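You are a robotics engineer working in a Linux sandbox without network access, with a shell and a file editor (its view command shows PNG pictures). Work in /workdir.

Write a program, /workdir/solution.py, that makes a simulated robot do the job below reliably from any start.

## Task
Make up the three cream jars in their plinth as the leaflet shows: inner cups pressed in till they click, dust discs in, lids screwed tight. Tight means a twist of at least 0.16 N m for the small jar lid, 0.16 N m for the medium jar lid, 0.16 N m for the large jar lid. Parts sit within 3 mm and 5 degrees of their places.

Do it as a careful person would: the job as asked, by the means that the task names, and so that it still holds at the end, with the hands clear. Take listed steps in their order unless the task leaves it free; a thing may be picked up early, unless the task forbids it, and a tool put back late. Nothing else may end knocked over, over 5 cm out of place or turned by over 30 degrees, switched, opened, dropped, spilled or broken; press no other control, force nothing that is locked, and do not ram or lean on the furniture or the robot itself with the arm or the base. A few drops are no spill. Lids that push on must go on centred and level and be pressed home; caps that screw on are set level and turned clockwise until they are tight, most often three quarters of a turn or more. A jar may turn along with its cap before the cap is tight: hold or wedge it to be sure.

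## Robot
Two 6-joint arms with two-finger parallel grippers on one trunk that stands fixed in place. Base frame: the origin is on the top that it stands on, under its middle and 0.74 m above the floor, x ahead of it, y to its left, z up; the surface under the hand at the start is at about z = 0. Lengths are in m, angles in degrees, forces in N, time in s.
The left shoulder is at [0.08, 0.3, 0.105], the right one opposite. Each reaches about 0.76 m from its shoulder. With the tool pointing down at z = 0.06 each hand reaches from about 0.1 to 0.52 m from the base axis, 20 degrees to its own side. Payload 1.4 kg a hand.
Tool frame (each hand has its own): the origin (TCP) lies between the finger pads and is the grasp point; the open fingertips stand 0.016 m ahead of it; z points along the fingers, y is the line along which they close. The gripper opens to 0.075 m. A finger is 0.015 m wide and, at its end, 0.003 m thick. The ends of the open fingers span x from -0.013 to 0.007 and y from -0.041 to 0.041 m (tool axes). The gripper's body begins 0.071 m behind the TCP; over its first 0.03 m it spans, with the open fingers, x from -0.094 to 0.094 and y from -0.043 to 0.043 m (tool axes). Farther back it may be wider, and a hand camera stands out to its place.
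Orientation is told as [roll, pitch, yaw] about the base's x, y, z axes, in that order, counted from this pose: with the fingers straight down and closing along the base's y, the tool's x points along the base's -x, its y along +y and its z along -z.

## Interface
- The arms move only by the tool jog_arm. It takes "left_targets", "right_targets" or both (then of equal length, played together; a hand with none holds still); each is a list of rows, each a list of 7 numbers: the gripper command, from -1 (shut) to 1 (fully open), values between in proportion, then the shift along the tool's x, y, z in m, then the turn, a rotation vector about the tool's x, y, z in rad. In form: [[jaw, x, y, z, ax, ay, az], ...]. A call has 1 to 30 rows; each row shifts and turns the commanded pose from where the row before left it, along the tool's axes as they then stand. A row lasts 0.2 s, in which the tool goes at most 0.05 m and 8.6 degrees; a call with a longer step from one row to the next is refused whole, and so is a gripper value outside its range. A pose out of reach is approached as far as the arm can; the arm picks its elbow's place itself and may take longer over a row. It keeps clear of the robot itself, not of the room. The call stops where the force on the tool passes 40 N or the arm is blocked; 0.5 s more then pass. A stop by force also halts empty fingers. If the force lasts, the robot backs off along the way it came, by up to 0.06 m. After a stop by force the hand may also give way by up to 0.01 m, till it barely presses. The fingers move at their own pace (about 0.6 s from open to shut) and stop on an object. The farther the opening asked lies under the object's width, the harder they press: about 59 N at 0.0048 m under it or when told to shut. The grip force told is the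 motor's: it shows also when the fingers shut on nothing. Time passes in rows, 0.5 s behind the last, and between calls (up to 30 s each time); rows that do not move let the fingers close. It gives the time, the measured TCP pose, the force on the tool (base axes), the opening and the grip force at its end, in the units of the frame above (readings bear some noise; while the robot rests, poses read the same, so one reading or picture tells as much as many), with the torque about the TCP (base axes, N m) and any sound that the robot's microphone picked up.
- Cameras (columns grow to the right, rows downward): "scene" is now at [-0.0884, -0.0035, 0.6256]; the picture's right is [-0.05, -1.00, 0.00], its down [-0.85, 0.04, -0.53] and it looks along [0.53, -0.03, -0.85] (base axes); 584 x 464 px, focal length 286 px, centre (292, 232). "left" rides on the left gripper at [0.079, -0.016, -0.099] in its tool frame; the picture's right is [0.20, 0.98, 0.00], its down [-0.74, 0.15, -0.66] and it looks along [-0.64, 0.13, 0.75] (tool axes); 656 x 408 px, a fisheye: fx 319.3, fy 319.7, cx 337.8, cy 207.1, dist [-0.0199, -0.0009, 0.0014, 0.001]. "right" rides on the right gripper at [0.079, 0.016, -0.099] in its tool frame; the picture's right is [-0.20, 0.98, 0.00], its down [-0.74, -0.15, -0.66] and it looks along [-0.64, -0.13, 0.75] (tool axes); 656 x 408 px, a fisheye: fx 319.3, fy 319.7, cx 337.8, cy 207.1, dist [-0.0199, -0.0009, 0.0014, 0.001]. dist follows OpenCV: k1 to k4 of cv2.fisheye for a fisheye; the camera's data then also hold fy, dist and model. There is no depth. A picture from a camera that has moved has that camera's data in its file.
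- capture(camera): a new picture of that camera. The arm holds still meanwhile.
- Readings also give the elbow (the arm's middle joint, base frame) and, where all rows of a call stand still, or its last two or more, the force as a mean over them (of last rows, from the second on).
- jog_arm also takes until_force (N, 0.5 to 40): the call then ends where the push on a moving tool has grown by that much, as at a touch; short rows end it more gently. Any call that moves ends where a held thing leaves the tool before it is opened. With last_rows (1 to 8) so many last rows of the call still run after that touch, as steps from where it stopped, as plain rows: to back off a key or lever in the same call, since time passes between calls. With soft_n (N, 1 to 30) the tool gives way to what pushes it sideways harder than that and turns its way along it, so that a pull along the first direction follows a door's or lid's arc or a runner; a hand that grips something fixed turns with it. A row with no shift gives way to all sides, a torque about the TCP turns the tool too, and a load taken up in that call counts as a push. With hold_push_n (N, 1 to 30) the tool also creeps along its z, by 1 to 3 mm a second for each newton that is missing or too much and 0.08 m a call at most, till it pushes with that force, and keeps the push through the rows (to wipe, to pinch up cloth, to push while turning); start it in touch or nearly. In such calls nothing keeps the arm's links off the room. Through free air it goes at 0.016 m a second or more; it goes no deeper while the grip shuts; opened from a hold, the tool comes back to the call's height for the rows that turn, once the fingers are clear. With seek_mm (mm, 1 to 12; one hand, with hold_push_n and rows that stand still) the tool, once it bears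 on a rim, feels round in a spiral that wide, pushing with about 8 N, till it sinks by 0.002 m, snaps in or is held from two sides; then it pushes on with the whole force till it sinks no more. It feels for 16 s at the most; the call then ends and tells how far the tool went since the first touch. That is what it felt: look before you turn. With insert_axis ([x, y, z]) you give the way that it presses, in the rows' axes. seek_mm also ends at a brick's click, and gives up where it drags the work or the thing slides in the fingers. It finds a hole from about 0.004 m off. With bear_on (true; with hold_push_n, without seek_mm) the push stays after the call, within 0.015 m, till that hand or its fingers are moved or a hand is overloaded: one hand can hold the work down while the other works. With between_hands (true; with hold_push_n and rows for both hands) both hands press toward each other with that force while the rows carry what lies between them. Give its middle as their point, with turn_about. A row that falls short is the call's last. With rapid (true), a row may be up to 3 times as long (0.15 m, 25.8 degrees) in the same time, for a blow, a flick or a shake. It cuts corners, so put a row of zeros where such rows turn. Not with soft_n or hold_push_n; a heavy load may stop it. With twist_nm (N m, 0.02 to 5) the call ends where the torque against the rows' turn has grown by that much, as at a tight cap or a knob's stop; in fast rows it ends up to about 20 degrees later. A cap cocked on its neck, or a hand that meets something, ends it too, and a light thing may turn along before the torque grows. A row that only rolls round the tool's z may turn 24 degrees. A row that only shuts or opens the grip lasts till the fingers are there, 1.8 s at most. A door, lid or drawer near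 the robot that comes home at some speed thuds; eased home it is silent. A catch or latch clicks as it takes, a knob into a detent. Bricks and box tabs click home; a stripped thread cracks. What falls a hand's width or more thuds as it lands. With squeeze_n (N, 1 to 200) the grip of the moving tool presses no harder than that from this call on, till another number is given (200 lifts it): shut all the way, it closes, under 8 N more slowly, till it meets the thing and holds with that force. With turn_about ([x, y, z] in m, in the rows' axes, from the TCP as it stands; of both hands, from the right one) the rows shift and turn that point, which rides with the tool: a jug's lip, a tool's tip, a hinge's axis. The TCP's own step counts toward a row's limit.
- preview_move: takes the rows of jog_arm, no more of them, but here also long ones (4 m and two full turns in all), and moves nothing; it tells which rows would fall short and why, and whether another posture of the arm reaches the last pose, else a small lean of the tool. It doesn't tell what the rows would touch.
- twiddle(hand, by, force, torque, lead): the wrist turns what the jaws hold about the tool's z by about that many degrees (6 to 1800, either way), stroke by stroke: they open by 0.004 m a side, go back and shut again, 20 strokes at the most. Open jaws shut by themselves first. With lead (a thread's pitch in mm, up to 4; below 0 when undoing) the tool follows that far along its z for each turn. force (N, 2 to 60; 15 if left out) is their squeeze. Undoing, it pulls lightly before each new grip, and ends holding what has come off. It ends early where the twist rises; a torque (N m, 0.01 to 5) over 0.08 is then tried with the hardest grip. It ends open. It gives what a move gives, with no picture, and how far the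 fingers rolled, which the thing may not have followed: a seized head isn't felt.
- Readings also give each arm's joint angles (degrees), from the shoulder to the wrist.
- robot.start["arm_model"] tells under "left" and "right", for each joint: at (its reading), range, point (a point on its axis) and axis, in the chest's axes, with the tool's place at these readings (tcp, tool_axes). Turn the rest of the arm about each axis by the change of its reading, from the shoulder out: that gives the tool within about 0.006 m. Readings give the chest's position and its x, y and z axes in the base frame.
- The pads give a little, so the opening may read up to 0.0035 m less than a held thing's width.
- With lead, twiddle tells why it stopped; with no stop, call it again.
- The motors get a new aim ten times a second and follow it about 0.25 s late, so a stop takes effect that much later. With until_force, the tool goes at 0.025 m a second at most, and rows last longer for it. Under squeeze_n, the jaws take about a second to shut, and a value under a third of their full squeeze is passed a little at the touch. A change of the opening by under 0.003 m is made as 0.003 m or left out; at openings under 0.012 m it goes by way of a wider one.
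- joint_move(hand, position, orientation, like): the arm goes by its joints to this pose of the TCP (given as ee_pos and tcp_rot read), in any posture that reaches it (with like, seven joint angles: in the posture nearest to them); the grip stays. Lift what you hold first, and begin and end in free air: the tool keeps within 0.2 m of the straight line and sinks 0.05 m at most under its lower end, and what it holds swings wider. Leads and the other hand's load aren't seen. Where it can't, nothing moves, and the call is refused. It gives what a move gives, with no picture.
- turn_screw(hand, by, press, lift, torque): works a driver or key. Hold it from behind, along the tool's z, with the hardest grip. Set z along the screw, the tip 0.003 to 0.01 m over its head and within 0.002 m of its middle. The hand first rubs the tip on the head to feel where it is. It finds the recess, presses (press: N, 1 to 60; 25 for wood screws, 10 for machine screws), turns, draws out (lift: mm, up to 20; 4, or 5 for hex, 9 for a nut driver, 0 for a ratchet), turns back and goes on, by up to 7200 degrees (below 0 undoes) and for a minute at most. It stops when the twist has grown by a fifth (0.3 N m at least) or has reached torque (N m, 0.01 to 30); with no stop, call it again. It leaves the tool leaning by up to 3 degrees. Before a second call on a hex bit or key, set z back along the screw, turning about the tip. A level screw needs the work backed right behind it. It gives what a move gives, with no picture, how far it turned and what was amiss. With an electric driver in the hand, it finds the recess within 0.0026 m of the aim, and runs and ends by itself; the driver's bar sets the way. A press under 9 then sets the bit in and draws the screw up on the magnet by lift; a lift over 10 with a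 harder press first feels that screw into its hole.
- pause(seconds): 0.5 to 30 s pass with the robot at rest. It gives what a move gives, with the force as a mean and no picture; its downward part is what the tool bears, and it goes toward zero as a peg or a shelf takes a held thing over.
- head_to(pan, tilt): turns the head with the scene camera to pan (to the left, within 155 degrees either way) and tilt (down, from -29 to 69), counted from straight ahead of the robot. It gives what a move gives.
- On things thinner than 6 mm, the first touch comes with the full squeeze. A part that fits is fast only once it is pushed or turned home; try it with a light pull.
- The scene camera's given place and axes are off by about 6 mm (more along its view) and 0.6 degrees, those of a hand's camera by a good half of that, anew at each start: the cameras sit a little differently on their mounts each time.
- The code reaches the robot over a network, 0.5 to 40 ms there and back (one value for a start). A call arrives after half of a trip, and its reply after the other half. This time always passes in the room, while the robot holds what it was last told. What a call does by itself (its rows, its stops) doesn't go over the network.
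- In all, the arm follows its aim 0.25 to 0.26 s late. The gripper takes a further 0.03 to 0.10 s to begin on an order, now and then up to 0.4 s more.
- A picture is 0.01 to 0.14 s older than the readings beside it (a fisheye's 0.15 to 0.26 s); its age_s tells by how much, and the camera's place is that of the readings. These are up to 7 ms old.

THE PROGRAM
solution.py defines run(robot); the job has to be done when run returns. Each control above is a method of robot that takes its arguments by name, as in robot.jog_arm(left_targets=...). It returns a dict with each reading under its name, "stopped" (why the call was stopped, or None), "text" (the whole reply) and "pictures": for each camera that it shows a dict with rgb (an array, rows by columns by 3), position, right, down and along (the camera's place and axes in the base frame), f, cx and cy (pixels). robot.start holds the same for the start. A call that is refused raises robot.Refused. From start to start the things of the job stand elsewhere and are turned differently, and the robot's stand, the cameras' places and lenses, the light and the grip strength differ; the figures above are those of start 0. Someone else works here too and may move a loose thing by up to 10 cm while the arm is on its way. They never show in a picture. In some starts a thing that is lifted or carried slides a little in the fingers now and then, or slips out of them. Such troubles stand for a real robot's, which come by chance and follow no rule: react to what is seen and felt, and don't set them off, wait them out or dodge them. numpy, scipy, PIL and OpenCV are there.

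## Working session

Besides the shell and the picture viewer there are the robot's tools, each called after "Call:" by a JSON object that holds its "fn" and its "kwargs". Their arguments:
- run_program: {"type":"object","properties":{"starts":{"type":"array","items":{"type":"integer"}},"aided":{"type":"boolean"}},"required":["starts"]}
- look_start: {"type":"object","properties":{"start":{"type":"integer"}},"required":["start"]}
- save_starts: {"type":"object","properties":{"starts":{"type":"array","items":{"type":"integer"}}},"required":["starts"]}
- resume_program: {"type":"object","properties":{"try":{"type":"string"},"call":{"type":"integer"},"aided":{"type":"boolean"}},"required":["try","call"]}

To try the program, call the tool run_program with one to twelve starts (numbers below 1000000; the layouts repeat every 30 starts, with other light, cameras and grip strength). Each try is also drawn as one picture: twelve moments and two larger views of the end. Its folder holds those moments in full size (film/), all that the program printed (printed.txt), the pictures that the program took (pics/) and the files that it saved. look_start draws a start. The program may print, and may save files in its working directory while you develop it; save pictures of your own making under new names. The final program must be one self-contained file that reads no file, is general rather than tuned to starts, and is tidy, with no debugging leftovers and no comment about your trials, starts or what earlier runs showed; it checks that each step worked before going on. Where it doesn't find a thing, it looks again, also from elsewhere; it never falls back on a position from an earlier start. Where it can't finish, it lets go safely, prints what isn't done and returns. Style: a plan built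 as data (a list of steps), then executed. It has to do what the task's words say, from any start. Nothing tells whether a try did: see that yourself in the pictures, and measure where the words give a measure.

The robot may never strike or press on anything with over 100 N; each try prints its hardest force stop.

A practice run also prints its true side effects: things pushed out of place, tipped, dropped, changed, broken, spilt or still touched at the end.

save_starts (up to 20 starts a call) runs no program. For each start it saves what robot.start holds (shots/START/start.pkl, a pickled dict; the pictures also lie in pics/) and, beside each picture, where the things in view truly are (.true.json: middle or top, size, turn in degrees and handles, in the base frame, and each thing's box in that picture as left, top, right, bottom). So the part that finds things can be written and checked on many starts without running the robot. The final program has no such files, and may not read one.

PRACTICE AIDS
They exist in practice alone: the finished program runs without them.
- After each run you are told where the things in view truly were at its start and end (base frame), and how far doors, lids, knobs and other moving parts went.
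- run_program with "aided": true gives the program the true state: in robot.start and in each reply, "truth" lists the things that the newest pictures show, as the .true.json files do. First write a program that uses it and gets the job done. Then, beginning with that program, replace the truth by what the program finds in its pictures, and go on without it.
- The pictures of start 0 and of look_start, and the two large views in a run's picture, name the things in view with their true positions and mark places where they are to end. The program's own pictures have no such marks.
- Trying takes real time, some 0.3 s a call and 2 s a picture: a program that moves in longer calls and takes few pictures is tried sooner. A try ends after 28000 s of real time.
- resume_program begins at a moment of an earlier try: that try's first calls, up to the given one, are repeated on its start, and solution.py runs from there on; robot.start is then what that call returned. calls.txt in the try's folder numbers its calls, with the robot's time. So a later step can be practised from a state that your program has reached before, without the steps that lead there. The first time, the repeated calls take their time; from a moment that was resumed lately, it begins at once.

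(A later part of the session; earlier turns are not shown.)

View /tmp/a.png

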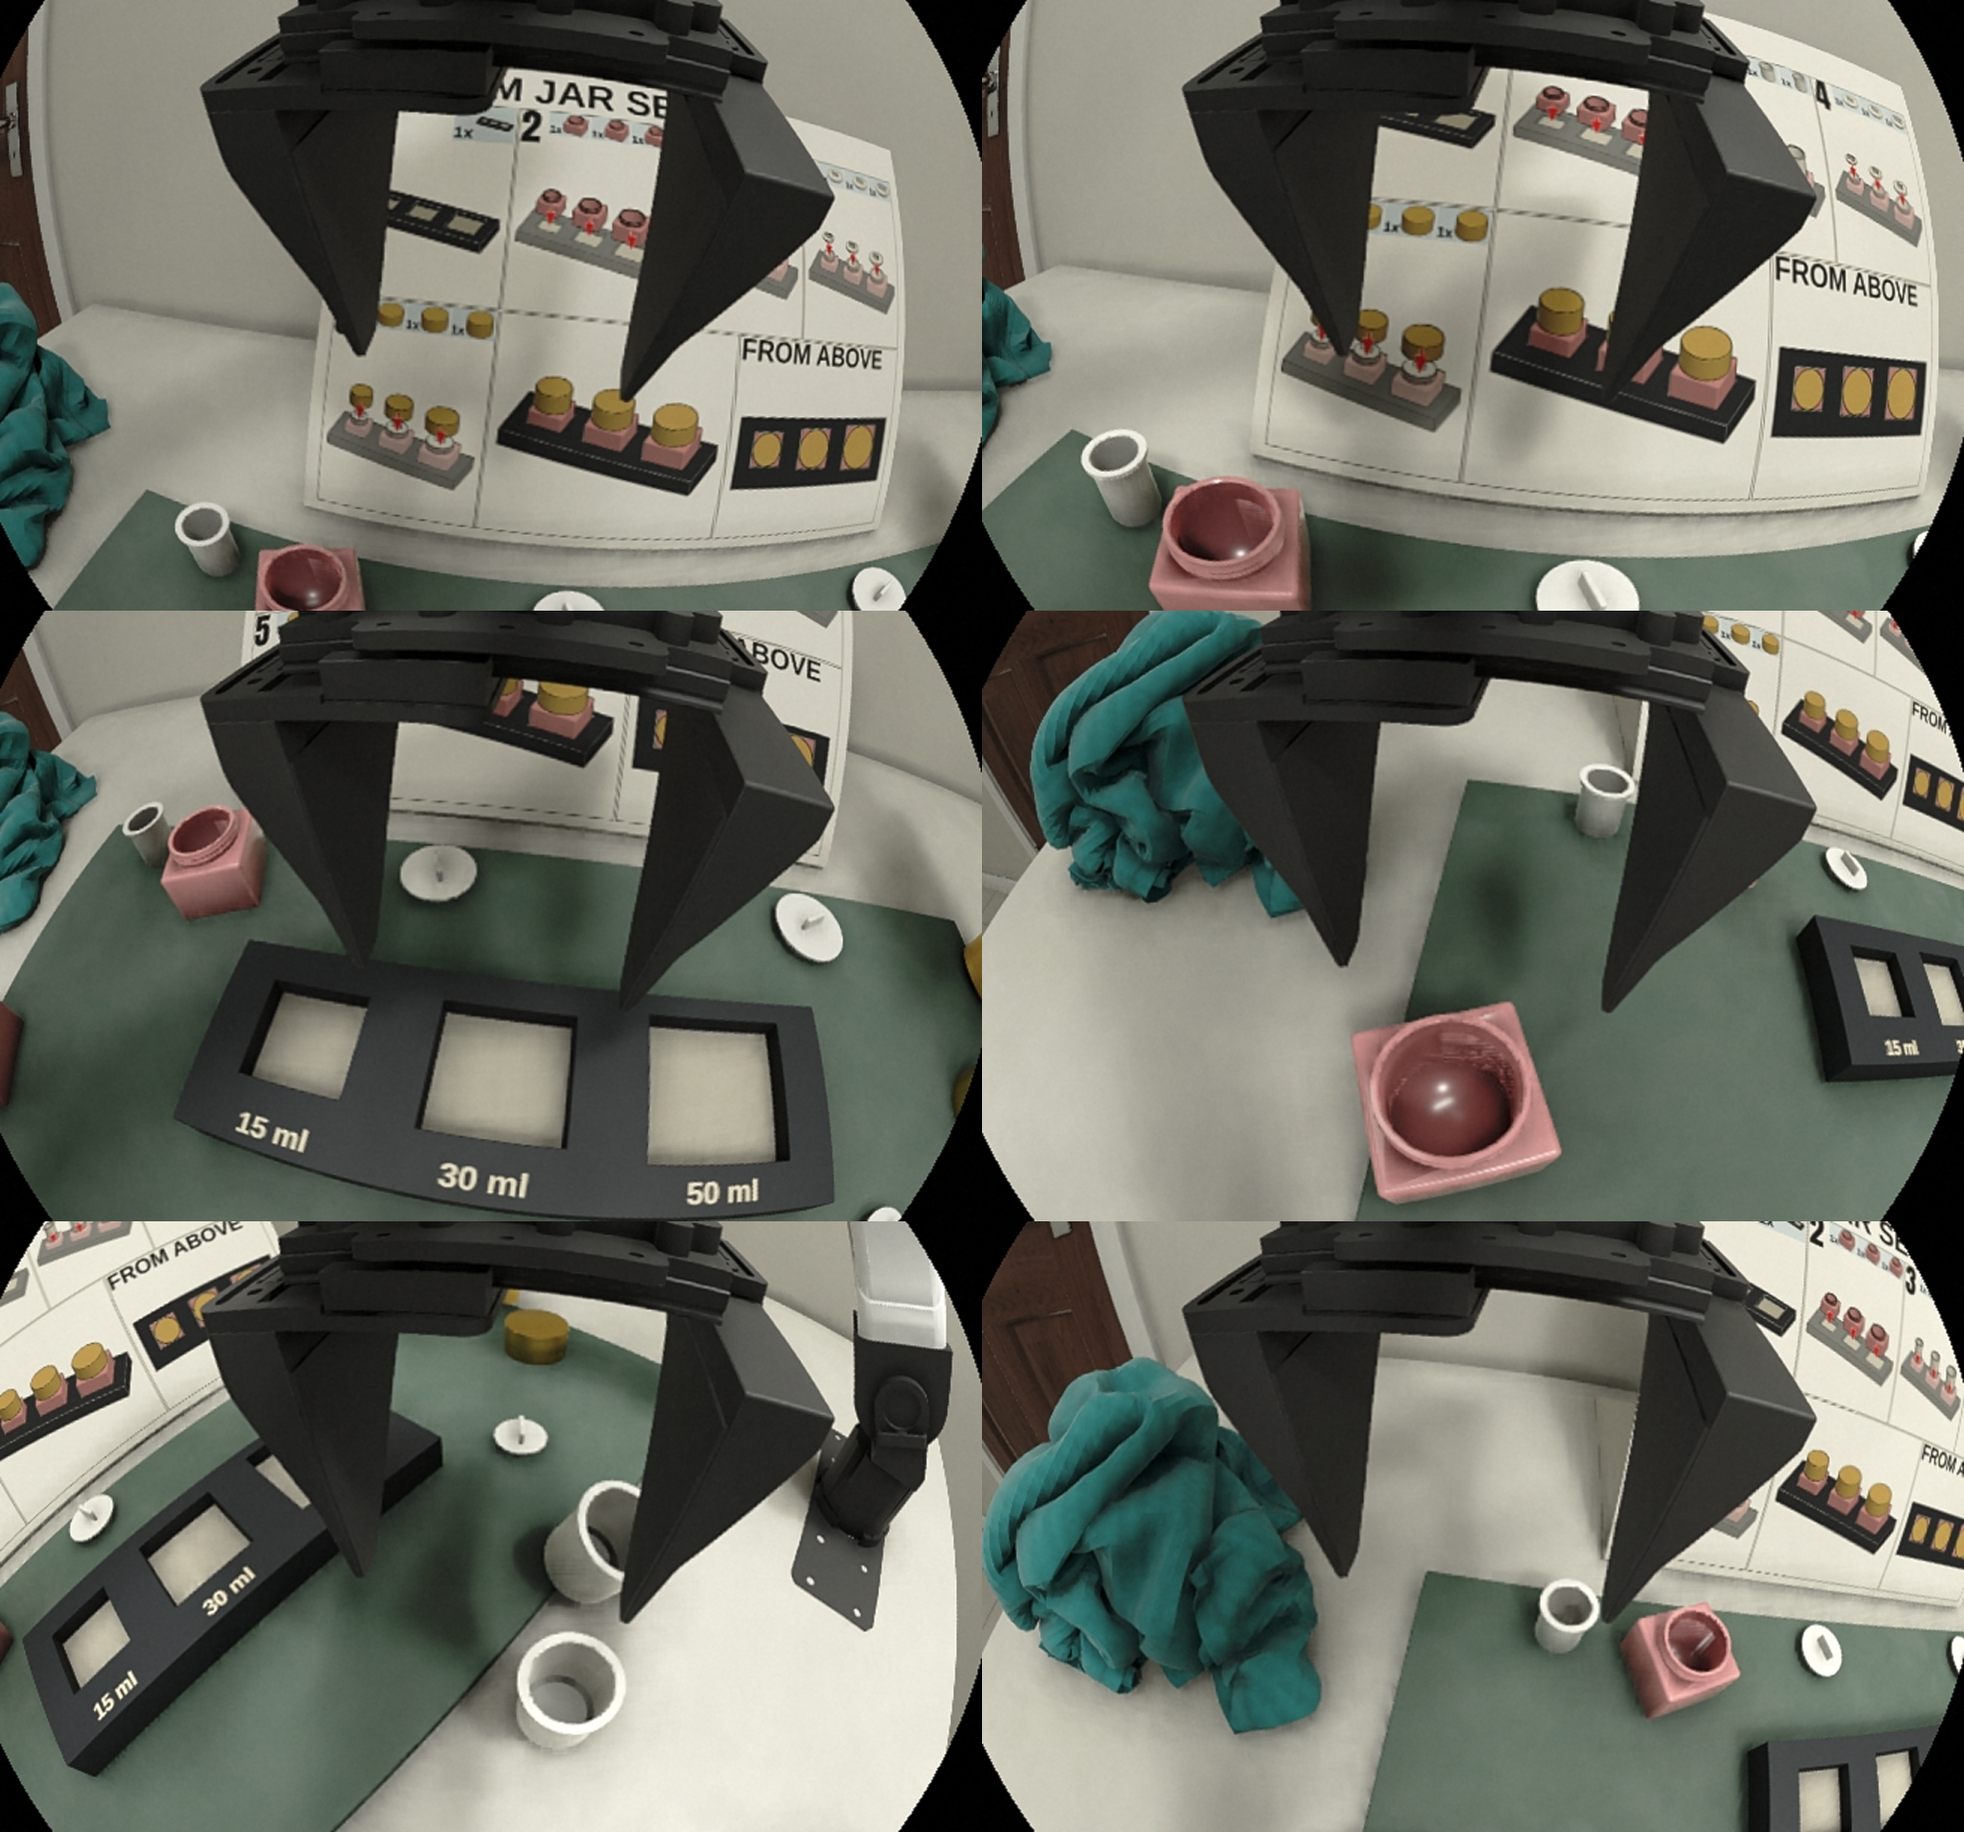

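```bash
mkdir -p /workdir/dev; cd /workdir/dev; cat > kin.py <<'E'
import numpy as np, pickle
from scipy.spatial.transform import Rotation as Rot
R0=np.diag([-1.,1,-1])
def rot(v): return Rot.from_rotvec(v).as_matrix()
def rv(R): return Rot.from_matrix(R).as_rotvec()
def Rof(rpy): return Rot.from_euler('xyz',rpy,degrees=True).as_matrix()@R0
def T(R,p):
    M=np.eye(4);M[:3,:3]=R;M[:3,3]=p;return M
J=[0,1,3,4,5,6]
class Kin:
    def __init__(s,start,side):
        m=start['arm_model'][side]; c=np.array(start['chest position'])
        s.q0=np.radians(m['at'])[J]; s.lim=np.radians(m['range'])[J]
        s.pt=np.array(m['point'])[J]+c; s.ax=np.array(m['axis'])[J]; s.ax/=np.linalg.norm(s.ax,axis=1)[:,None]
        u,_,v=np.linalg.svd(np.array(m['tool_axes']).T)
        s.T0=T(u@v,np.array(m['tcp'])+c)
    def fk(s,q,full=False):
        M=np.eye(4);P=[];A=[];Ms=[]
        for p,a,d in zip(s.pt,s.ax,q-s.q0):
            P.append(M[:3,:3]@p+M[:3,3]);A.append(M[:3,:3]@a)
            R=rot(a*d);M=M@T(R,p-R@p);Ms.append(M)
        M=M@s.T0
        return (M,np.array(P),np.array(A),Ms) if full else M
    def ik(s,G,q=None):
        q=s.q0.copy() if q is None else q.copy()
        for i in range(60):
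            M,P,A,_=s.fk(q,True)
            e=np.r_[G[:3,3]-M[:3,3],.2*rv(G[:3,:3]@M[:3,:3].T)]
            if np.linalg.norm(e)<1e-5:break
            Jm=np.vstack([np.cross(A,M[:3,3]-P).T,.2*A.T])
            d=np.linalg.solve(Jm.T@Jm+1e-5*np.eye(6),Jm.T@e)
            q+=d*min(1,.4/np.abs(d).max())
        return q,np.linalg.norm(e)
E
python3 - <<'E'
from kin import *
st=pickle.load(open('../shots/0/start.pkl','rb'))
k=Kin(st,'left')
print(k.T0, Rof(st['left_tcp_rot']))
print(k.fk(np.radians([68.1, 36.3, 61.6, 81.5, 89.9, 7.8])), Rof([-0.2, -0.6, -60.3]))
for lean in (0,10,20):
  print('lean',lean)
  for z in [0.02,0.04,0.06,0.08,0.1,0.12,0.14,0.18]:
    o=[]
    for r in [.08,.1,.12,.15,.2,.25,.3,.35,.4,.42,.44,.46,.48,.5,.52,.55]:
        q,e=k.ik(T(Rof([0,-lean,0]),[.06+r,.3,z]))
        q=np.degrees(q)
        o.append('%.2f:%4.0f/%3.0f'%(r,q[3],q[2]) if e<1e-3 else '%.2f:   ---  '%r)
    print(z,' '.join(o))
E
```

```text
[[-0.99992965  0.00116219 -0.01180401  0.3977    ]
 [ 0.0012383   0.99997848 -0.00644265  0.2955    ]
 [ 0.01179626 -0.00645682 -0.99990957  0.1153    ]
 [ 0.          0.          0.          1.        ]] [[-0.99992385  0.00166    -0.01222887]
 [ 0.0017452   0.99997426 -0.00695993]
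 [ 0.012217   -0.00698074 -0.999901  ]]
[[-0.49542362  0.86864816  0.0024105   0.19828381]
 [ 0.86859073  0.49541987 -0.01045462 -0.06067336]
 [-0.0102756  -0.00308572 -0.99994244  0.1027726 ]
 [ 0.          0.          0.          1.        ]] [[-0.4954315   0.86864433  0.00215621]
 [ 0.86858389  0.4954239  -0.01082554]
 [-0.01047178 -0.00349046 -0.99993908]]
lean 0
0.02 0.08:  60/151 0.10:  57/149 0.12:  55/145 0.15:  52/140 0.20:  51/130 0.25:  52/119 0.30:  55/106 0.35:  59/ 90 0.40:  67/ 72 0.42:  71/ 63 0.44:  76/ 51 0.46:  84/ 34 0.48:   ---   0.50:   ---   0.52:   ---   0.55:   ---  
0.04 0.08:  66/147 0.10:  63/145 0.12:  60/142 0.15:  58/137 0.20:  56/127 0.25:  56/116 0.30:  59/103 0.35:  64/ 88 0.40:  71/ 68 0.42:  75/ 59 0.44:  80/ 46 0.46:  92/ 23 0.48:   ---   0.50:   ---   0.52:   ---   0.55:   ---  
0.06 0.08:  71/143 0.10:  68/141 0.12:  65/138 0.15:  63/133 0.20:  61/124 0.25:  61/112 0.30:  63/100 0.35:  68/ 84 0.40:  75/ 64 0.42:  79/ 54 0.44:  86/ 39 0.46:   ---   0.48:   ---   0.50:   ---   0.52:   ---   0.55:   ---  
0.08 0.08:  76/139 0.10:  73/136 0.12:  70/134 0.15:  68/129 0.20:  65/120 0.25:  65/109 0.30:  68/ 96 0.35:  72/ 80 0.40:  80/ 60 0.42:  85/ 48 0.44:  93/ 29 0.46:   ---   0.48:   ---   0.50:   ---   0.52:   ---   0.55:   ---  
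0.1 0.08:  80/134 0.10:  77/132 0.12:  75/129 0.15:  72/125 0.20:  70/116 0.25:  70/105 0.30:  72/ 92 0.35:  76/ 76 0.40:  85/ 54 0.42:  91/ 40 0.44:   ---   0.46:   ---   0.48:   ---   0.50:   ---   0.52:   ---   0.55:   ---  
0.12 0.08:  84/129 0.10:  82/127 0.12:  80/125 0.15:  77/120 0.20:  75/112 0.25:  74/101 0.30:  77/ 88 0.35:  81/ 71 0.40:  90/ 47 0.42:  99/ 28 0.44:   ---   0.46:   ---   0.48:   ---   0.50:   ---   0.52:   ---   0.55:   ---  
0.14 0.08:  88/124 0.10:  86/122 0.12:  84/120 0.15:  81/116 0.20:  79/107 0.25:  79/ 96 0.30:  81/ 83 0.35:  86/ 66 0.40:  97/ 37 0.42:   ---   0.44:   ---   0.46:   ---   0.48:   ---   0.50:   ---   0.52:   ---   0.55:   ---  
0.18 0.08:  96/114 0.10:  94/112 0.12:  92/109 0.15:  90/105 0.20:  88/ 97 0.25:  88/ 86 0.30:  91/ 72 0.35:  97/ 51 0.40:   ---   0.42:   ---   0.44:   ---   0.46:   ---   0.48:   ---   0.50:   ---   0.52:   ---   0.55:   ---  
lean 10
0.02 0.08:  61/155 0.10:  56/153 0.12:  52/151 0.15:  47/147 0.20:  43/138 0.25:  42/128 0.30:  43/116 0.35:  46/103 0.40:  51/ 87 0.42:  54/ 80 0.44:  57/ 72 0.46:  61/ 63 0.48:  66/ 52 0.50:  74/ 35 0.52:   ---   0.55:   ---  
0.04 0.08:  66/151 0.10:  61/149 0.12:  57/147 0.15:  53/143 0.20:  48/135 0.25:  47/125 0.30:  47/113 0.35:  50/100 0.40:  55/ 84 0.42:  58/ 77 0.44:  61/ 69 0.46:  65/ 59 0.48:  71/ 47 0.50:  81/ 25 0.52:   ---   0.55:   ---  
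0.06 0.08:  70/146 0.10:  66/145 0.12:  62/142 0.15:  58/139 0.20:  53/131 0.25:  51/121 0.30:  52/110 0.35:  55/ 97 0.40:  59/ 81 0.42:  62/ 73 0.44:  65/ 65 0.46:  70/ 54 0.48:  76/ 40 0.50:   ---   0.52:   ---   0.55:   ---  
0.08 0.08:  74/141 0.10:  70/140 0.12:  67/138 0.15:  63/134 0.20:  58/127 0.25:  56/117 0.30:  57/106 0.35:  59/ 93 0.40:  64/ 77 0.42:  67/ 69 0.44:  70/ 60 0.46:  75/ 48 0.48:  83/ 30 0.50:   ---   0.52:   ---   0.55:   ---  
0.1 0.08:  78/137 0.10:  74/135 0.12:  71/133 0.15:  67/130 0.20:  63/123 0.25:  61/113 0.30:  61/102 0.35:  63/ 89 0.40:  68/ 72 0.42:  71/ 64 0.44:  75/ 54 0.46:  81/ 41 0.48:   ---   0.50:   ---   0.52:   ---   0.55:   ---  
0.12 0.08:  82/132 0.10:  78/130 0.12:  75/129 0.15:  72/125 0.20:  67/118 0.25:  65/109 0.30:  66/ 98 0.35:  68/ 85 0.40:  73/ 67 0.42:  76/ 58 0.44:  81/ 47 0.46:  89/ 28 0.48:   ---   0.50:   ---   0.52:   ---   0.55:   ---  
0.14 0.08:  85/127 0.10:  82/125 0.12:  80/123 0.15:  76/120 0.20:  72/113 0.25:  70/104 0.30:  70/ 93 0.35:  73/ 80 0.40:  78/ 61 0.42:  82/ 51 0.44:  88/ 37 0.46:   ---   0.48:   ---   0.50:   ---   0.52:   ---   0.55:   ---  
0.18 0.08:  93/116 0.10:  90/114 0.12:  88/113 0.15:  84/110 0.20:  81/103 0.25:  79/ 94 0.30:  79/ 83 0.35:  83/ 68 0.40:  90/ 45 0.42:  98/ 27 0.44:   ---   0.46:   ---   0.48:   ---   0.50:   ---   0.52:   ---   0.55:   ---  
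lean 20
0.02 0.08:  63/158 0.10:  56/158 0.12:  50/156 0.15:  43/153 0.20:  35/146 0.25:  32/137 0.30:  31/127 0.35:  32/115 0.40:  36/101 0.42:  38/ 95 0.44:  40/ 89 0.46:  43/ 82 0.48:  46/ 74 0.50:  50/ 65 0.52:  54/ 54 0.55:  68/ 26
0.04 0.08:  66/154 0.10:  61/153 0.12:  55/152 0.15:  49/149 0.20:  41/142 0.25:  37/134 0.30:  36/124 0.35:  37/112 0.40:  40/ 98 0.42:  42/ 92 0.44:  44/ 86 0.46:  47/ 78 0.48:  50/ 70 0.50:  54/ 61 0.52:  59/ 49 0.55:   ---  
0.06 0.08:  70/149 0.10:  65/148 0.12:  60/147 0.15:  54/145 0.20:  46/138 0.25:  42/130 0.30:  41/120 0.35:  41/109 0.40:  44/ 95 0.42:  46/ 89 0.44:  48/ 82 0.46:  51/ 75 0.48:  54/ 66 0.50:  58/ 57 0.52:  64/ 43 0.55:   ---  
0.08 0.08:  73/144 0.10:  68/144 0.12:  64/142 0.15:  58/140 0.20:  51/134 0.25:  47/126 0.30:  45/117 0.35:  46/105 0.40:  49/ 92 0.42:  51/ 85 0.44:  53/ 78 0.46:  55/ 71 0.48:  59/ 62 0.50:  63/ 51 0.52:  70/ 35 0.55:   ---  
0.1 0.08:  76/139 0.10:  72/139 0.12:  68/138 0.15:  62/135 0.20:  56/130 0.25:  52/122 0.30:  50/113 0.35:  50/101 0.40:  53/ 87 0.42:  55/ 81 0.44:  57/ 74 0.46:  60/ 66 0.48:  64/ 56 0.50:  69/ 44 0.52:  82/ 17 0.55:   ---  
0.12 0.08:  79/134 0.10:  75/134 0.12:  72/133 0.15:  67/130 0.20:  60/125 0.25:  56/118 0.30:  54/108 0.35:  55/ 97 0.40:  58/ 83 0.42:  60/ 76 0.44:  62/ 69 0.46:  65/ 60 0.48:  69/ 50 0.50:  76/ 34 0.52:   ---   0.55:   ---  
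0.14 0.08:  83/129 0.10:  79/128 0.12:  75/128 0.15:  71/125 0.20:  64/120 0.25:  61/113 0.30:  59/104 0.35:  60/ 92 0.40:  62/ 78 0.42:  64/ 71 0.44:  67/ 63 0.46:  70/ 54 0.48:  76/ 41 0.50:   ---   0.52:   ---   0.55:   ---  
0.18 0.08:  89/118 0.10:  86/118 0.12:  82/117 0.15:  78/115 0.20:  73/110 0.25:  70/103 0.30:  68/ 94 0.35:  69/ 82 0.40:  72/ 66 0.42:  75/ 58 0.44:  79/ 48 0.46:  85/ 33 0.48:   ---   0.50:   ---   0.52:   ---   0.55:   ---  
```

```bash
cd /workdir/dev; cat > lib0.py <<'E'
import sys; sys.path.insert(0,'/workdir/dev')
from kin import *
import numpy as np, pickle, cv2
def proj(p,X):
    "camera-frame points to pixels"
    X=np.asarray(X,float)
    if 'dist' not in p: return X[...,:2]/X[...,2:]*p['f']+[p['cx'],p['cy']]
    r=np.hypot(X[...,0],X[...,1])+1e-12; t=np.arctan2(r,X[...,2]); k=p['dist']; t2=t*t
    d=t*(1+t2*(k[0]+t2*(k[1]+t2*(k[2]+t2*k[3]))))/r
    return np.stack([X[...,0]*d*p['f']+p['cx'],X[...,1]*d*p['fy']+p['cy']],-1)
def camT(p):
    u,_,v=np.linalg.svd(np.array([p['right'],p['down'],p['along']]).T); return T(u@v,p['position'])
def inv(M): return T(M[:3,:3].T,-M[:3,:3].T@M[:3,3])
def app(M,X): return np.asarray(X)@M[:3,:3].T+M[:3,3]
class Arm:
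    def __init__(s,robot,side):
        s.robot=robot;s.side=side;s.k=Kin(robot.start,side);s.r=robot.start;s.jaw=1;s.log=[]
        s.mount=inv(s.pose())@camT(robot.start['pictures'][side])
    def pose(s): return T(Rof(s.r[s.side+'_tcp_rot']),s.r[s.side+'_ee_pos'])
    def q(s): return np.radians(s.r[s.side+'_joint angles'])[J]
    def jog(s,rows,**kw):
        for i in range(0,len(rows),30):
            s.r=s.robot.jog_arm(**{s.side+'_targets':[[float(v) for v in r] for r in rows[i:i+30]]},**kw)
            if s.r['stopped']: print('STOP',s.r['stopped']);break
        return s.r
    def solve(s,G):
        q=s.k.q0.copy(); b=s.k.pt[0]; az=np.arctan2(G[1,3]-b[1],G[0,3]-b[0]); q[0]=az*s.k.ax[0,2]
        yaw=np.arctan2(-G[0,1],G[1,1]); d=(yaw-az+np.pi)%(2*np.pi)-np.pi; q[5]=d*np.sign(s.k.ax[5,2])
        q,e=s.k.ik(G,q)
        m=min((q-s.k.lim[:,0]).min(),(s.k.lim[:,1]-q).min())
        return q if e<1e-3 and m>np.radians(2) and q[2]>np.radians(25) else None
    def goq(s,q1):
        q0=s.q();A=s.k.fk(q0);B=s.k.fk(q1)
        n=1
        while True:
            Ps=[s.k.fk(q0+(q1-q0)*t) for t in np.linspace(0,1,n+1)]
            for P,t in zip(Ps,np.linspace(0,1,n+1)): P[2,3]=max(P[2,3],A[2,3]*(1-t)+B[2,3]*t)
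            D=[inv(a)@b for a,b in zip(Ps,Ps[1:])]
            if all(np.linalg.norm(d[:3,3])<.04 and np.linalg.norm(rv(d[:3,:3]))<.14 for d in D):break
            n+=1
        return s.jog([[s.jaw,*d[:3,3],*rv(d[:3,:3])] for d in D])
    def line(s,G,step=.04,**kw):
        A=s.pose();w=rv(A[:3,:3].T@G[:3,:3]);n=int(max(np.linalg.norm(G[:3,3]-A[:3,3])/step,np.linalg.norm(w)/.14))+1
        Ps=[T(A[:3,:3]@rot(w*t),A[:3,3]*(1-t)+G[:3,3]*t) for t in np.linspace(0,1,n+1)]
        D=[inv(a)@b for a,b in zip(Ps,Ps[1:])]
        return s.jog([[s.jaw,*d[:3,3],*rv(d[:3,:3])] for d in D],**kw)
    def shot(s,tag=''):
        s.r=s.robot.pause(seconds=.5)
        c=s.robot.capture(camera=s.side)
        e=dict(side=s.side,tag=tag,pic=c['pictures'][s.side],q=s.q(),pose=s.pose(),w=s.r[s.side+'_gripper_width'],F=s.r[s.side+'_ft_force'],truth=c.get('truth'))
        s.log.append(e);return e
def pose_at(p,yaw,lean=0,side=0):
    return T(rot([0,0,np.radians(yaw)])@Rof([side,-lean,0]),p)
E
cat > ../solution.py <<'E'
import sys; sys.path.insert(0,'/workdir/dev')
from lib0 import *
def run(robot):
    th={t['name']:t for t in robot.start['truth']}
    pl=np.array(th['jar plinth']['centre'])
    arms=[Arm(robot,'left'),Arm(robot,'right')]
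    rng=np.random.default_rng(int(pl[1]*1000)+500)
    def park(a):
        sg=1 if a.side=='left' else -1
        a.goq(a.solve(pose_at([.06+.17*.5,sg*(.3+.17*.866),.16],sg*60,8)))
    for a in arms: park(a)
    sc=robot.capture(camera='scene')
    for a in arms:
        pic=robot.start['pictures'][a.side];b=a.k.pt[0];sg=1 if a.side=='left' else -1
        qs=[]
        while len(qs)<26:
            r=rng.uniform(.16,.47);az=np.radians(rng.uniform(-75,10))*sg;z=rng.uniform(.09,.17)
            p=np.array([b[0]+r*np.cos(az),b[1]+r*np.sin(az),z])
            if p[0]>.42: continue
            G=pose_at(p,rng.uniform(-180,180)); lean=rng.uniform(-5,20)
            G[:3,:3]=rot(np.radians(lean)*np.array([np.sin(az),-np.cos(az),0]))@rot(rng.normal(0,.06,3))@G[:3,:3]
            X=app(inv(G@a.mount),pl+np.array([[.04,.1,0],[.04,-.1,0],[-.04,.1,0],[-.04,-.1,0]]))
            u=proj(pic,X)
            if not((u[:,0]>50).all() and (u[:,0]<620).all() and (u[:,1]>0).all() and (u[:,1]<260).all() and u[:,1].mean()<170):continue
            q=a.solve(G)
            if q is not None: qs.append(q)
        qs.sort(key=lambda q:q[5])
        for q in qs:
            a.goq(q);a.shot('cal')
        park(a)
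    pickle.dump(dict(start=robot.start,log=arms[0].log+arms[1].log,scene=sc),open('log.pkl','wb'))
E
```

```text
(no output)
```

Call:
{"fn": "run_program", "kwargs": {"starts": [0,1,4,8], "aided": true}}

```text
start 0: the program ran to its end; ended at 149 s after 161 calls; force stops 0; side effects: none; picture: runs/005_start0/film.png
truly, at the start (base frame, m): small outer jar middle [0.176, 0.179, 0.023], turned 132.0 degrees; small dust disc middle [0.277, -0.178, 0.016], turned -53.0 degrees; medium outer jar middle [0.437, 0.176, 0.03], turned -159.0 degrees; medium dust disc middle [0.456, 0.05, 0.016], turned -158.0 degrees; large outer jar middle [0.272, 0.302, 0.031], turned -157.0 degrees; large dust disc middle [0.45, -0.161, 0.016], turned -65.0 degrees; small inner cup middle [0.454, 0.246, 0.025], turned 109.0 degrees; small jar lid middle [0.195, -0.305, 0.018], turned -171.0 degrees; medium inner cup middle [0.17, -0.059, 0.02], turned -12.0 degrees; medium jar lid middle [0.335, -0.281, 0.021], turned -90.0 degrees; large inner cup middle [0.195, -0.127, 0.027], turned 0.0 degrees; large jar lid middle [0.43, -0.348, 0.019], turned 0.0 degrees; teal t-shirt middle [0.447, 0.518, 0.044], its own corners (two of the hem, then the upper outer ends) [[0.353, 0.509, 0.004], [0.457, 0.537, 0.002], [0.366, 0.389, 0.012], [0.378, 0.577, 0.001]], the middle of its top edge [0.557, 0.485, 0.004], 12% lying open; jar plinth middle [0.343, -0.005, 0.02], turned -90.0 degrees; kit board middle [0.345, -0.005, 0.004], turned -90.0 degrees; cream jar leaflet middle [0.612, 0.005, 0.133], turned -90.0 degrees
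truly, at the end (base frame, m): small outer jar middle [0.176, 0.179, 0.023], turned 132.0 degrees; small dust disc middle [0.277, -0.178, 0.016], turned -53.0 degrees; medium outer jar middle [0.437, 0.176, 0.03], turned -159.0 degrees; medium dust disc middle [0.456, 0.05, 0.016], turned -158.0 degrees; large outer jar middle [0.272, 0.302, 0.031], turned -157.0 degrees; large dust disc middle [0.45, -0.161, 0.016], turned -65.0 degrees; small inner cup middle [0.454, 0.246, 0.025], turned 109.0 degrees; small jar lid middle [0.195, -0.305, 0.018], turned -171.0 degrees; medium inner cup middle [0.17, -0.059, 0.02], turned -12.0 degrees; medium jar lid middle [0.335, -0.281, 0.021], turned -90.0 degrees; large inner cup middle [0.195, -0.127, 0.027], turned 0.0 degrees; large jar lid middle [0.43, -0.348, 0.019], turned 0.0 degrees; teal t-shirt middle [0.447, 0.518, 0.044], its own corners (two of the hem, then the upper outer ends) [[0.353, 0.509, 0.004], [0.457, 0.537, 0.002], [0.366, 0.389, 0.012], [0.378, 0.577, 0.001]], the middle of its top edge [0.557, 0.485, 0.004], 12% lying open

start 1: the program ran to its end; ended at 143 s after 161 calls; force stops 0; side effects: none; picture: runs/005_start1/film.png
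truly, at the start (base frame, m): small outer jar middle [0.373, 0.349, 0.027], turned 10.0 degrees; small dust disc middle [0.235, -0.171, 0.016], turned 68.0 degrees; medium outer jar middle [0.453, 0.059, 0.03], turned 111.0 degrees; medium dust disc middle [0.331, -0.143, 0.016], turned 0.0 degrees; large outer jar middle [0.22, 0.341, 0.031], turned -80.0 degrees; large dust disc middle [0.442, -0.082, 0.016], turned -6.0 degrees; small inner cup middle [0.207, 0.122, 0.025], turned 144.0 degrees; small jar lid middle [0.197, -0.265, 0.019], turned 118.0 degrees; medium inner cup middle [0.088, -0.021, 0.02], turned 122.0 degrees; medium jar lid middle [0.336, -0.264, 0.021], turned 165.0 degrees; large inner cup middle [0.247, 0.035, 0.029], turned -105.0 degrees; large jar lid middle [0.458, -0.264, 0.021], turned 149.0 degrees; jar plinth middle [0.343, 0.045, 0.02], turned -90.0 degrees; cream jar leaflet middle [0.599, 0.107, 0.133], turned -89.0 degrees; kit board middle [0.345, 0.045, 0.004], turned -90.0 degrees; teal t-shirt middle [0.447, 0.568, 0.044], its own corners (two of the hem, then the upper outer ends) [[0.353, 0.559, 0.004], [0.457, 0.587, 0.002], [0.366, 0.439, 0.012], [0.378, 0.627, 0.001]], the middle of its top edge [0.557, 0.535, 0.004], 12% lying open
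truly, at the end (base frame, m): small outer jar middle [0.373, 0.349, 0.027], turned 10.0 degrees; small dust disc middle [0.235, -0.171, 0.016], turned 68.0 degrees; medium outer jar middle [0.453, 0.059, 0.03], turned 111.0 degrees; medium dust disc middle [0.331, -0.143, 0.016], turned 0.0 degrees; large outer jar middle [0.22, 0.341, 0.031], turned -80.0 degrees; large dust disc middle [0.442, -0.082, 0.016], turned -6.0 degrees; small inner cup middle [0.207, 0.122, 0.025], turned 144.0 degrees; small jar lid middle [0.197, -0.265, 0.019], turned 118.0 degrees; medium inner cup middle [0.088, -0.021, 0.02], turned 122.0 degrees; medium jar lid middle [0.336, -0.264, 0.021], turned 165.0 degrees; large inner cup middle [0.247, 0.035, 0.029], turned -105.0 degrees; large jar lid middle [0.458, -0.264, 0.021], turned 149.0 degrees; teal t-shirt middle [0.447, 0.568, 0.044], its own corners (two of the hem, then the upper outer ends) [[0.353, 0.559, 0.004], [0.457, 0.587, 0.002], [0.366, 0.439, 0.012], [0.378, 0.627, 0.001]], the middle of its top edge [0.557, 0.535, 0.004], 12% lying open

start 4: the program ran to its end; ended at 142 s after 161 calls; force stops 0; side effects: none; picture: runs/005_start4/film.png
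truly, at the start (base frame, m): small outer jar middle [0.209, 0.188, 0.027], turned -79.0 degrees; small dust disc middle [0.232, -0.126, 0.016], turned -91.0 degrees; medium outer jar middle [0.455, 0.138, 0.03], turned 173.0 degrees; medium dust disc middle [0.443, -0.146, 0.016], turned 92.0 degrees; large outer jar middle [0.354, 0.23, 0.031], turned 62.0 degrees; large dust disc middle [0.467, -0.27, 0.016], turned -77.0 degrees; small inner cup middle [0.218, 0.091, 0.025], turned -62.0 degrees; small jar lid middle [0.192, -0.329, 0.018], turned -112.0 degrees; medium inner cup middle [0.19, -0.01, 0.024], turned 103.0 degrees; medium jar lid middle [0.348, -0.398, 0.019], turned 93.0 degrees; large inner cup middle [0.118, -0.116, 0.021], turned -118.0 degrees; large jar lid middle [0.429, -0.406, 0.018], turned -51.0 degrees; teal t-shirt middle [0.447, 0.468, 0.044], its own corners (two of the hem, then the upper outer ends) [[0.353, 0.459, 0.004], [0.457, 0.487, 0.002], [0.366, 0.339, 0.012], [0.378, 0.527, 0.001]], the middle of its top edge [0.557, 0.435, 0.004], 12% lying open; jar plinth middle [0.343, -0.055, 0.02], turned -90.0 degrees; kit board middle [0.345, -0.055, 0.004], turned -90.0 degrees; cream jar leaflet middle [0.62, 0.052, 0.133], turned -89.0 degrees
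truly, at the end (base frame, m): small outer jar middle [0.209, 0.188, 0.027], turned -79.0 degrees; small dust disc middle [0.232, -0.126, 0.016], turned -91.0 degrees; medium outer jar middle [0.455, 0.138, 0.03], turned 173.0 degrees; medium dust disc middle [0.443, -0.146, 0.016], turned 92.0 degrees; large outer jar middle [0.354, 0.23, 0.031], turned 62.0 degrees; large dust disc middle [0.467, -0.27, 0.016], turned -77.0 degrees; small inner cup middle [0.218, 0.091, 0.025], turned -62.0 degrees; small jar lid middle [0.192, -0.329, 0.018], turned -112.0 degrees; medium inner cup middle [0.19, -0.01, 0.024], turned 103.0 degrees; medium jar lid middle [0.348, -0.398, 0.019], turned 93.0 degrees; large inner cup middle [0.118, -0.116, 0.021], turned -118.0 degrees; large jar lid middle [0.429, -0.406, 0.018], turned -51.0 degrees; teal t-shirt middle [0.447, 0.468, 0.044], its own corners (two of the hem, then the upper outer ends) [[0.353, 0.459, 0.004], [0.457, 0.487, 0.002], [0.366, 0.339, 0.012], [0.378, 0.527, 0.001]], the middle of its top edge [0.557, 0.435, 0.004], 12% lying open

start 8: the program ran to its end; ended at 144 s after 161 calls; force stops 0; side effects: none; picture: runs/005_start8/film.png
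truly, at the start (base frame, m): small outer jar middle [0.161, 0.203, 0.027], turned 76.0 degrees; small dust disc middle [0.042, -0.095, 0.008], turned 150.0 degrees; medium outer jar middle [0.314, 0.194, 0.03], turned 145.0 degrees; medium dust disc middle [0.281, -0.193, 0.016], turned 0.0 degrees; large outer jar middle [0.332, 0.287, 0.031], turned 133.0 degrees; large dust disc middle [0.391, -0.143, 0.016], turned 134.0 degrees; small inner cup middle [0.213, 0.122, 0.025], turned -164.0 degrees; small jar lid middle [0.147, -0.254, 0.019], turned 54.0 degrees; medium inner cup middle [0.163, -0.009, 0.028], turned -135.0 degrees; medium jar lid middle [0.394, -0.243, 0.021], turned 13.0 degrees; large inner cup middle [0.138, -0.085, 0.025], turned -70.0 degrees; large jar lid middle [0.406, -0.336, 0.021], turned 45.0 degrees; teal t-shirt middle [0.397, 0.518, 0.044], its own corners (two of the hem, then the upper outer ends) [[0.303, 0.509, 0.004], [0.407, 0.537, 0.002], [0.316, 0.389, 0.012], [0.328, 0.577, 0.001]], the middle of its top edge [0.507, 0.485, 0.004], 12% lying open; cream jar leaflet middle [0.56, -0.014, 0.133], turned -89.0 degrees; jar plinth middle [0.293, -0.005, 0.02], turned -90.0 degrees; kit board middle [0.295, -0.005, 0.004], turned -90.0 degrees
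truly, at the end (base frame, m): small outer jar middle [0.161, 0.203, 0.027], turned 76.0 degrees; small dust disc middle [0.042, -0.095, 0.008], turned 150.0 degrees; medium outer jar middle [0.314, 0.194, 0.03], turned 145.0 degrees; medium dust disc middle [0.281, -0.193, 0.016], turned 0.0 degrees; large outer jar middle [0.332, 0.287, 0.031], turned 133.0 degrees; large dust disc middle [0.391, -0.143, 0.016], turned 134.0 degrees; small inner cup middle [0.213, 0.122, 0.025], turned -164.0 degrees; small jar lid middle [0.147, -0.254, 0.019], turned 54.0 degrees; medium inner cup middle [0.163, -0.009, 0.028], turned -135.0 degrees; medium jar lid middle [0.394, -0.243, 0.021], turned 13.0 degrees; large inner cup middle [0.138, -0.085, 0.025], turned -70.0 degrees; large jar lid middle [0.406, -0.336, 0.021], turned 45.0 degrees; teal t-shirt middle [0.397, 0.518, 0.044], its own corners (two of the hem, then the upper outer ends) [[0.303, 0.509, 0.004], [0.407, 0.537, 0.002], [0.316, 0.389, 0.012], [0.328, 0.577, 0.001]], the middle of its top edge [0.507, 0.485, 0.004], 12% lying open
```

```bash
cd /workdir; ls runs
```

```text
002_start1
004_start0
005_start0
005_start1
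005_start4
005_start8
```

```bash
cd /workdir/dev; cat > v1.py <<'E'
from lib0 import *
d=pickle.load(open('../runs/005_start1/log.pkl','rb'))
pl=np.array([.343,.045,0])
ims=[]
for e in d['log'][2::9]:
    p=e['pic'];im=np.ascontiguousarray(p['rgb'][...,::-1]);C=inv(camT(p))
    cs=np.array([[1,1],[1,-1],[-1,-1],[-1,1],[1,1]])*[.044,.128]
    for a,b in zip(cs,cs[1:]):
        X=np.c_[np.linspace(a,b,30),np.full(30,.032)]+pl
        for u in proj(p,app(C,X)): cv2.circle(im,(int(u[0]),int(u[1])),1,(0,0,255),-1)
    ims.append(im)
cv2.imwrite('/tmp/a.png',np.vstack([np.hstack(ims[:3]),np.hstack(ims[3:6])]))
cv2.imwrite('/tmp/b.png',cv2.resize(d['scene']['pictures']['scene']['rgb'][...,::-1],None,fx=2,fy=2,interpolation=cv2.INTER_CUBIC))
E
python3 v1.py
```

```text
(no output)
```

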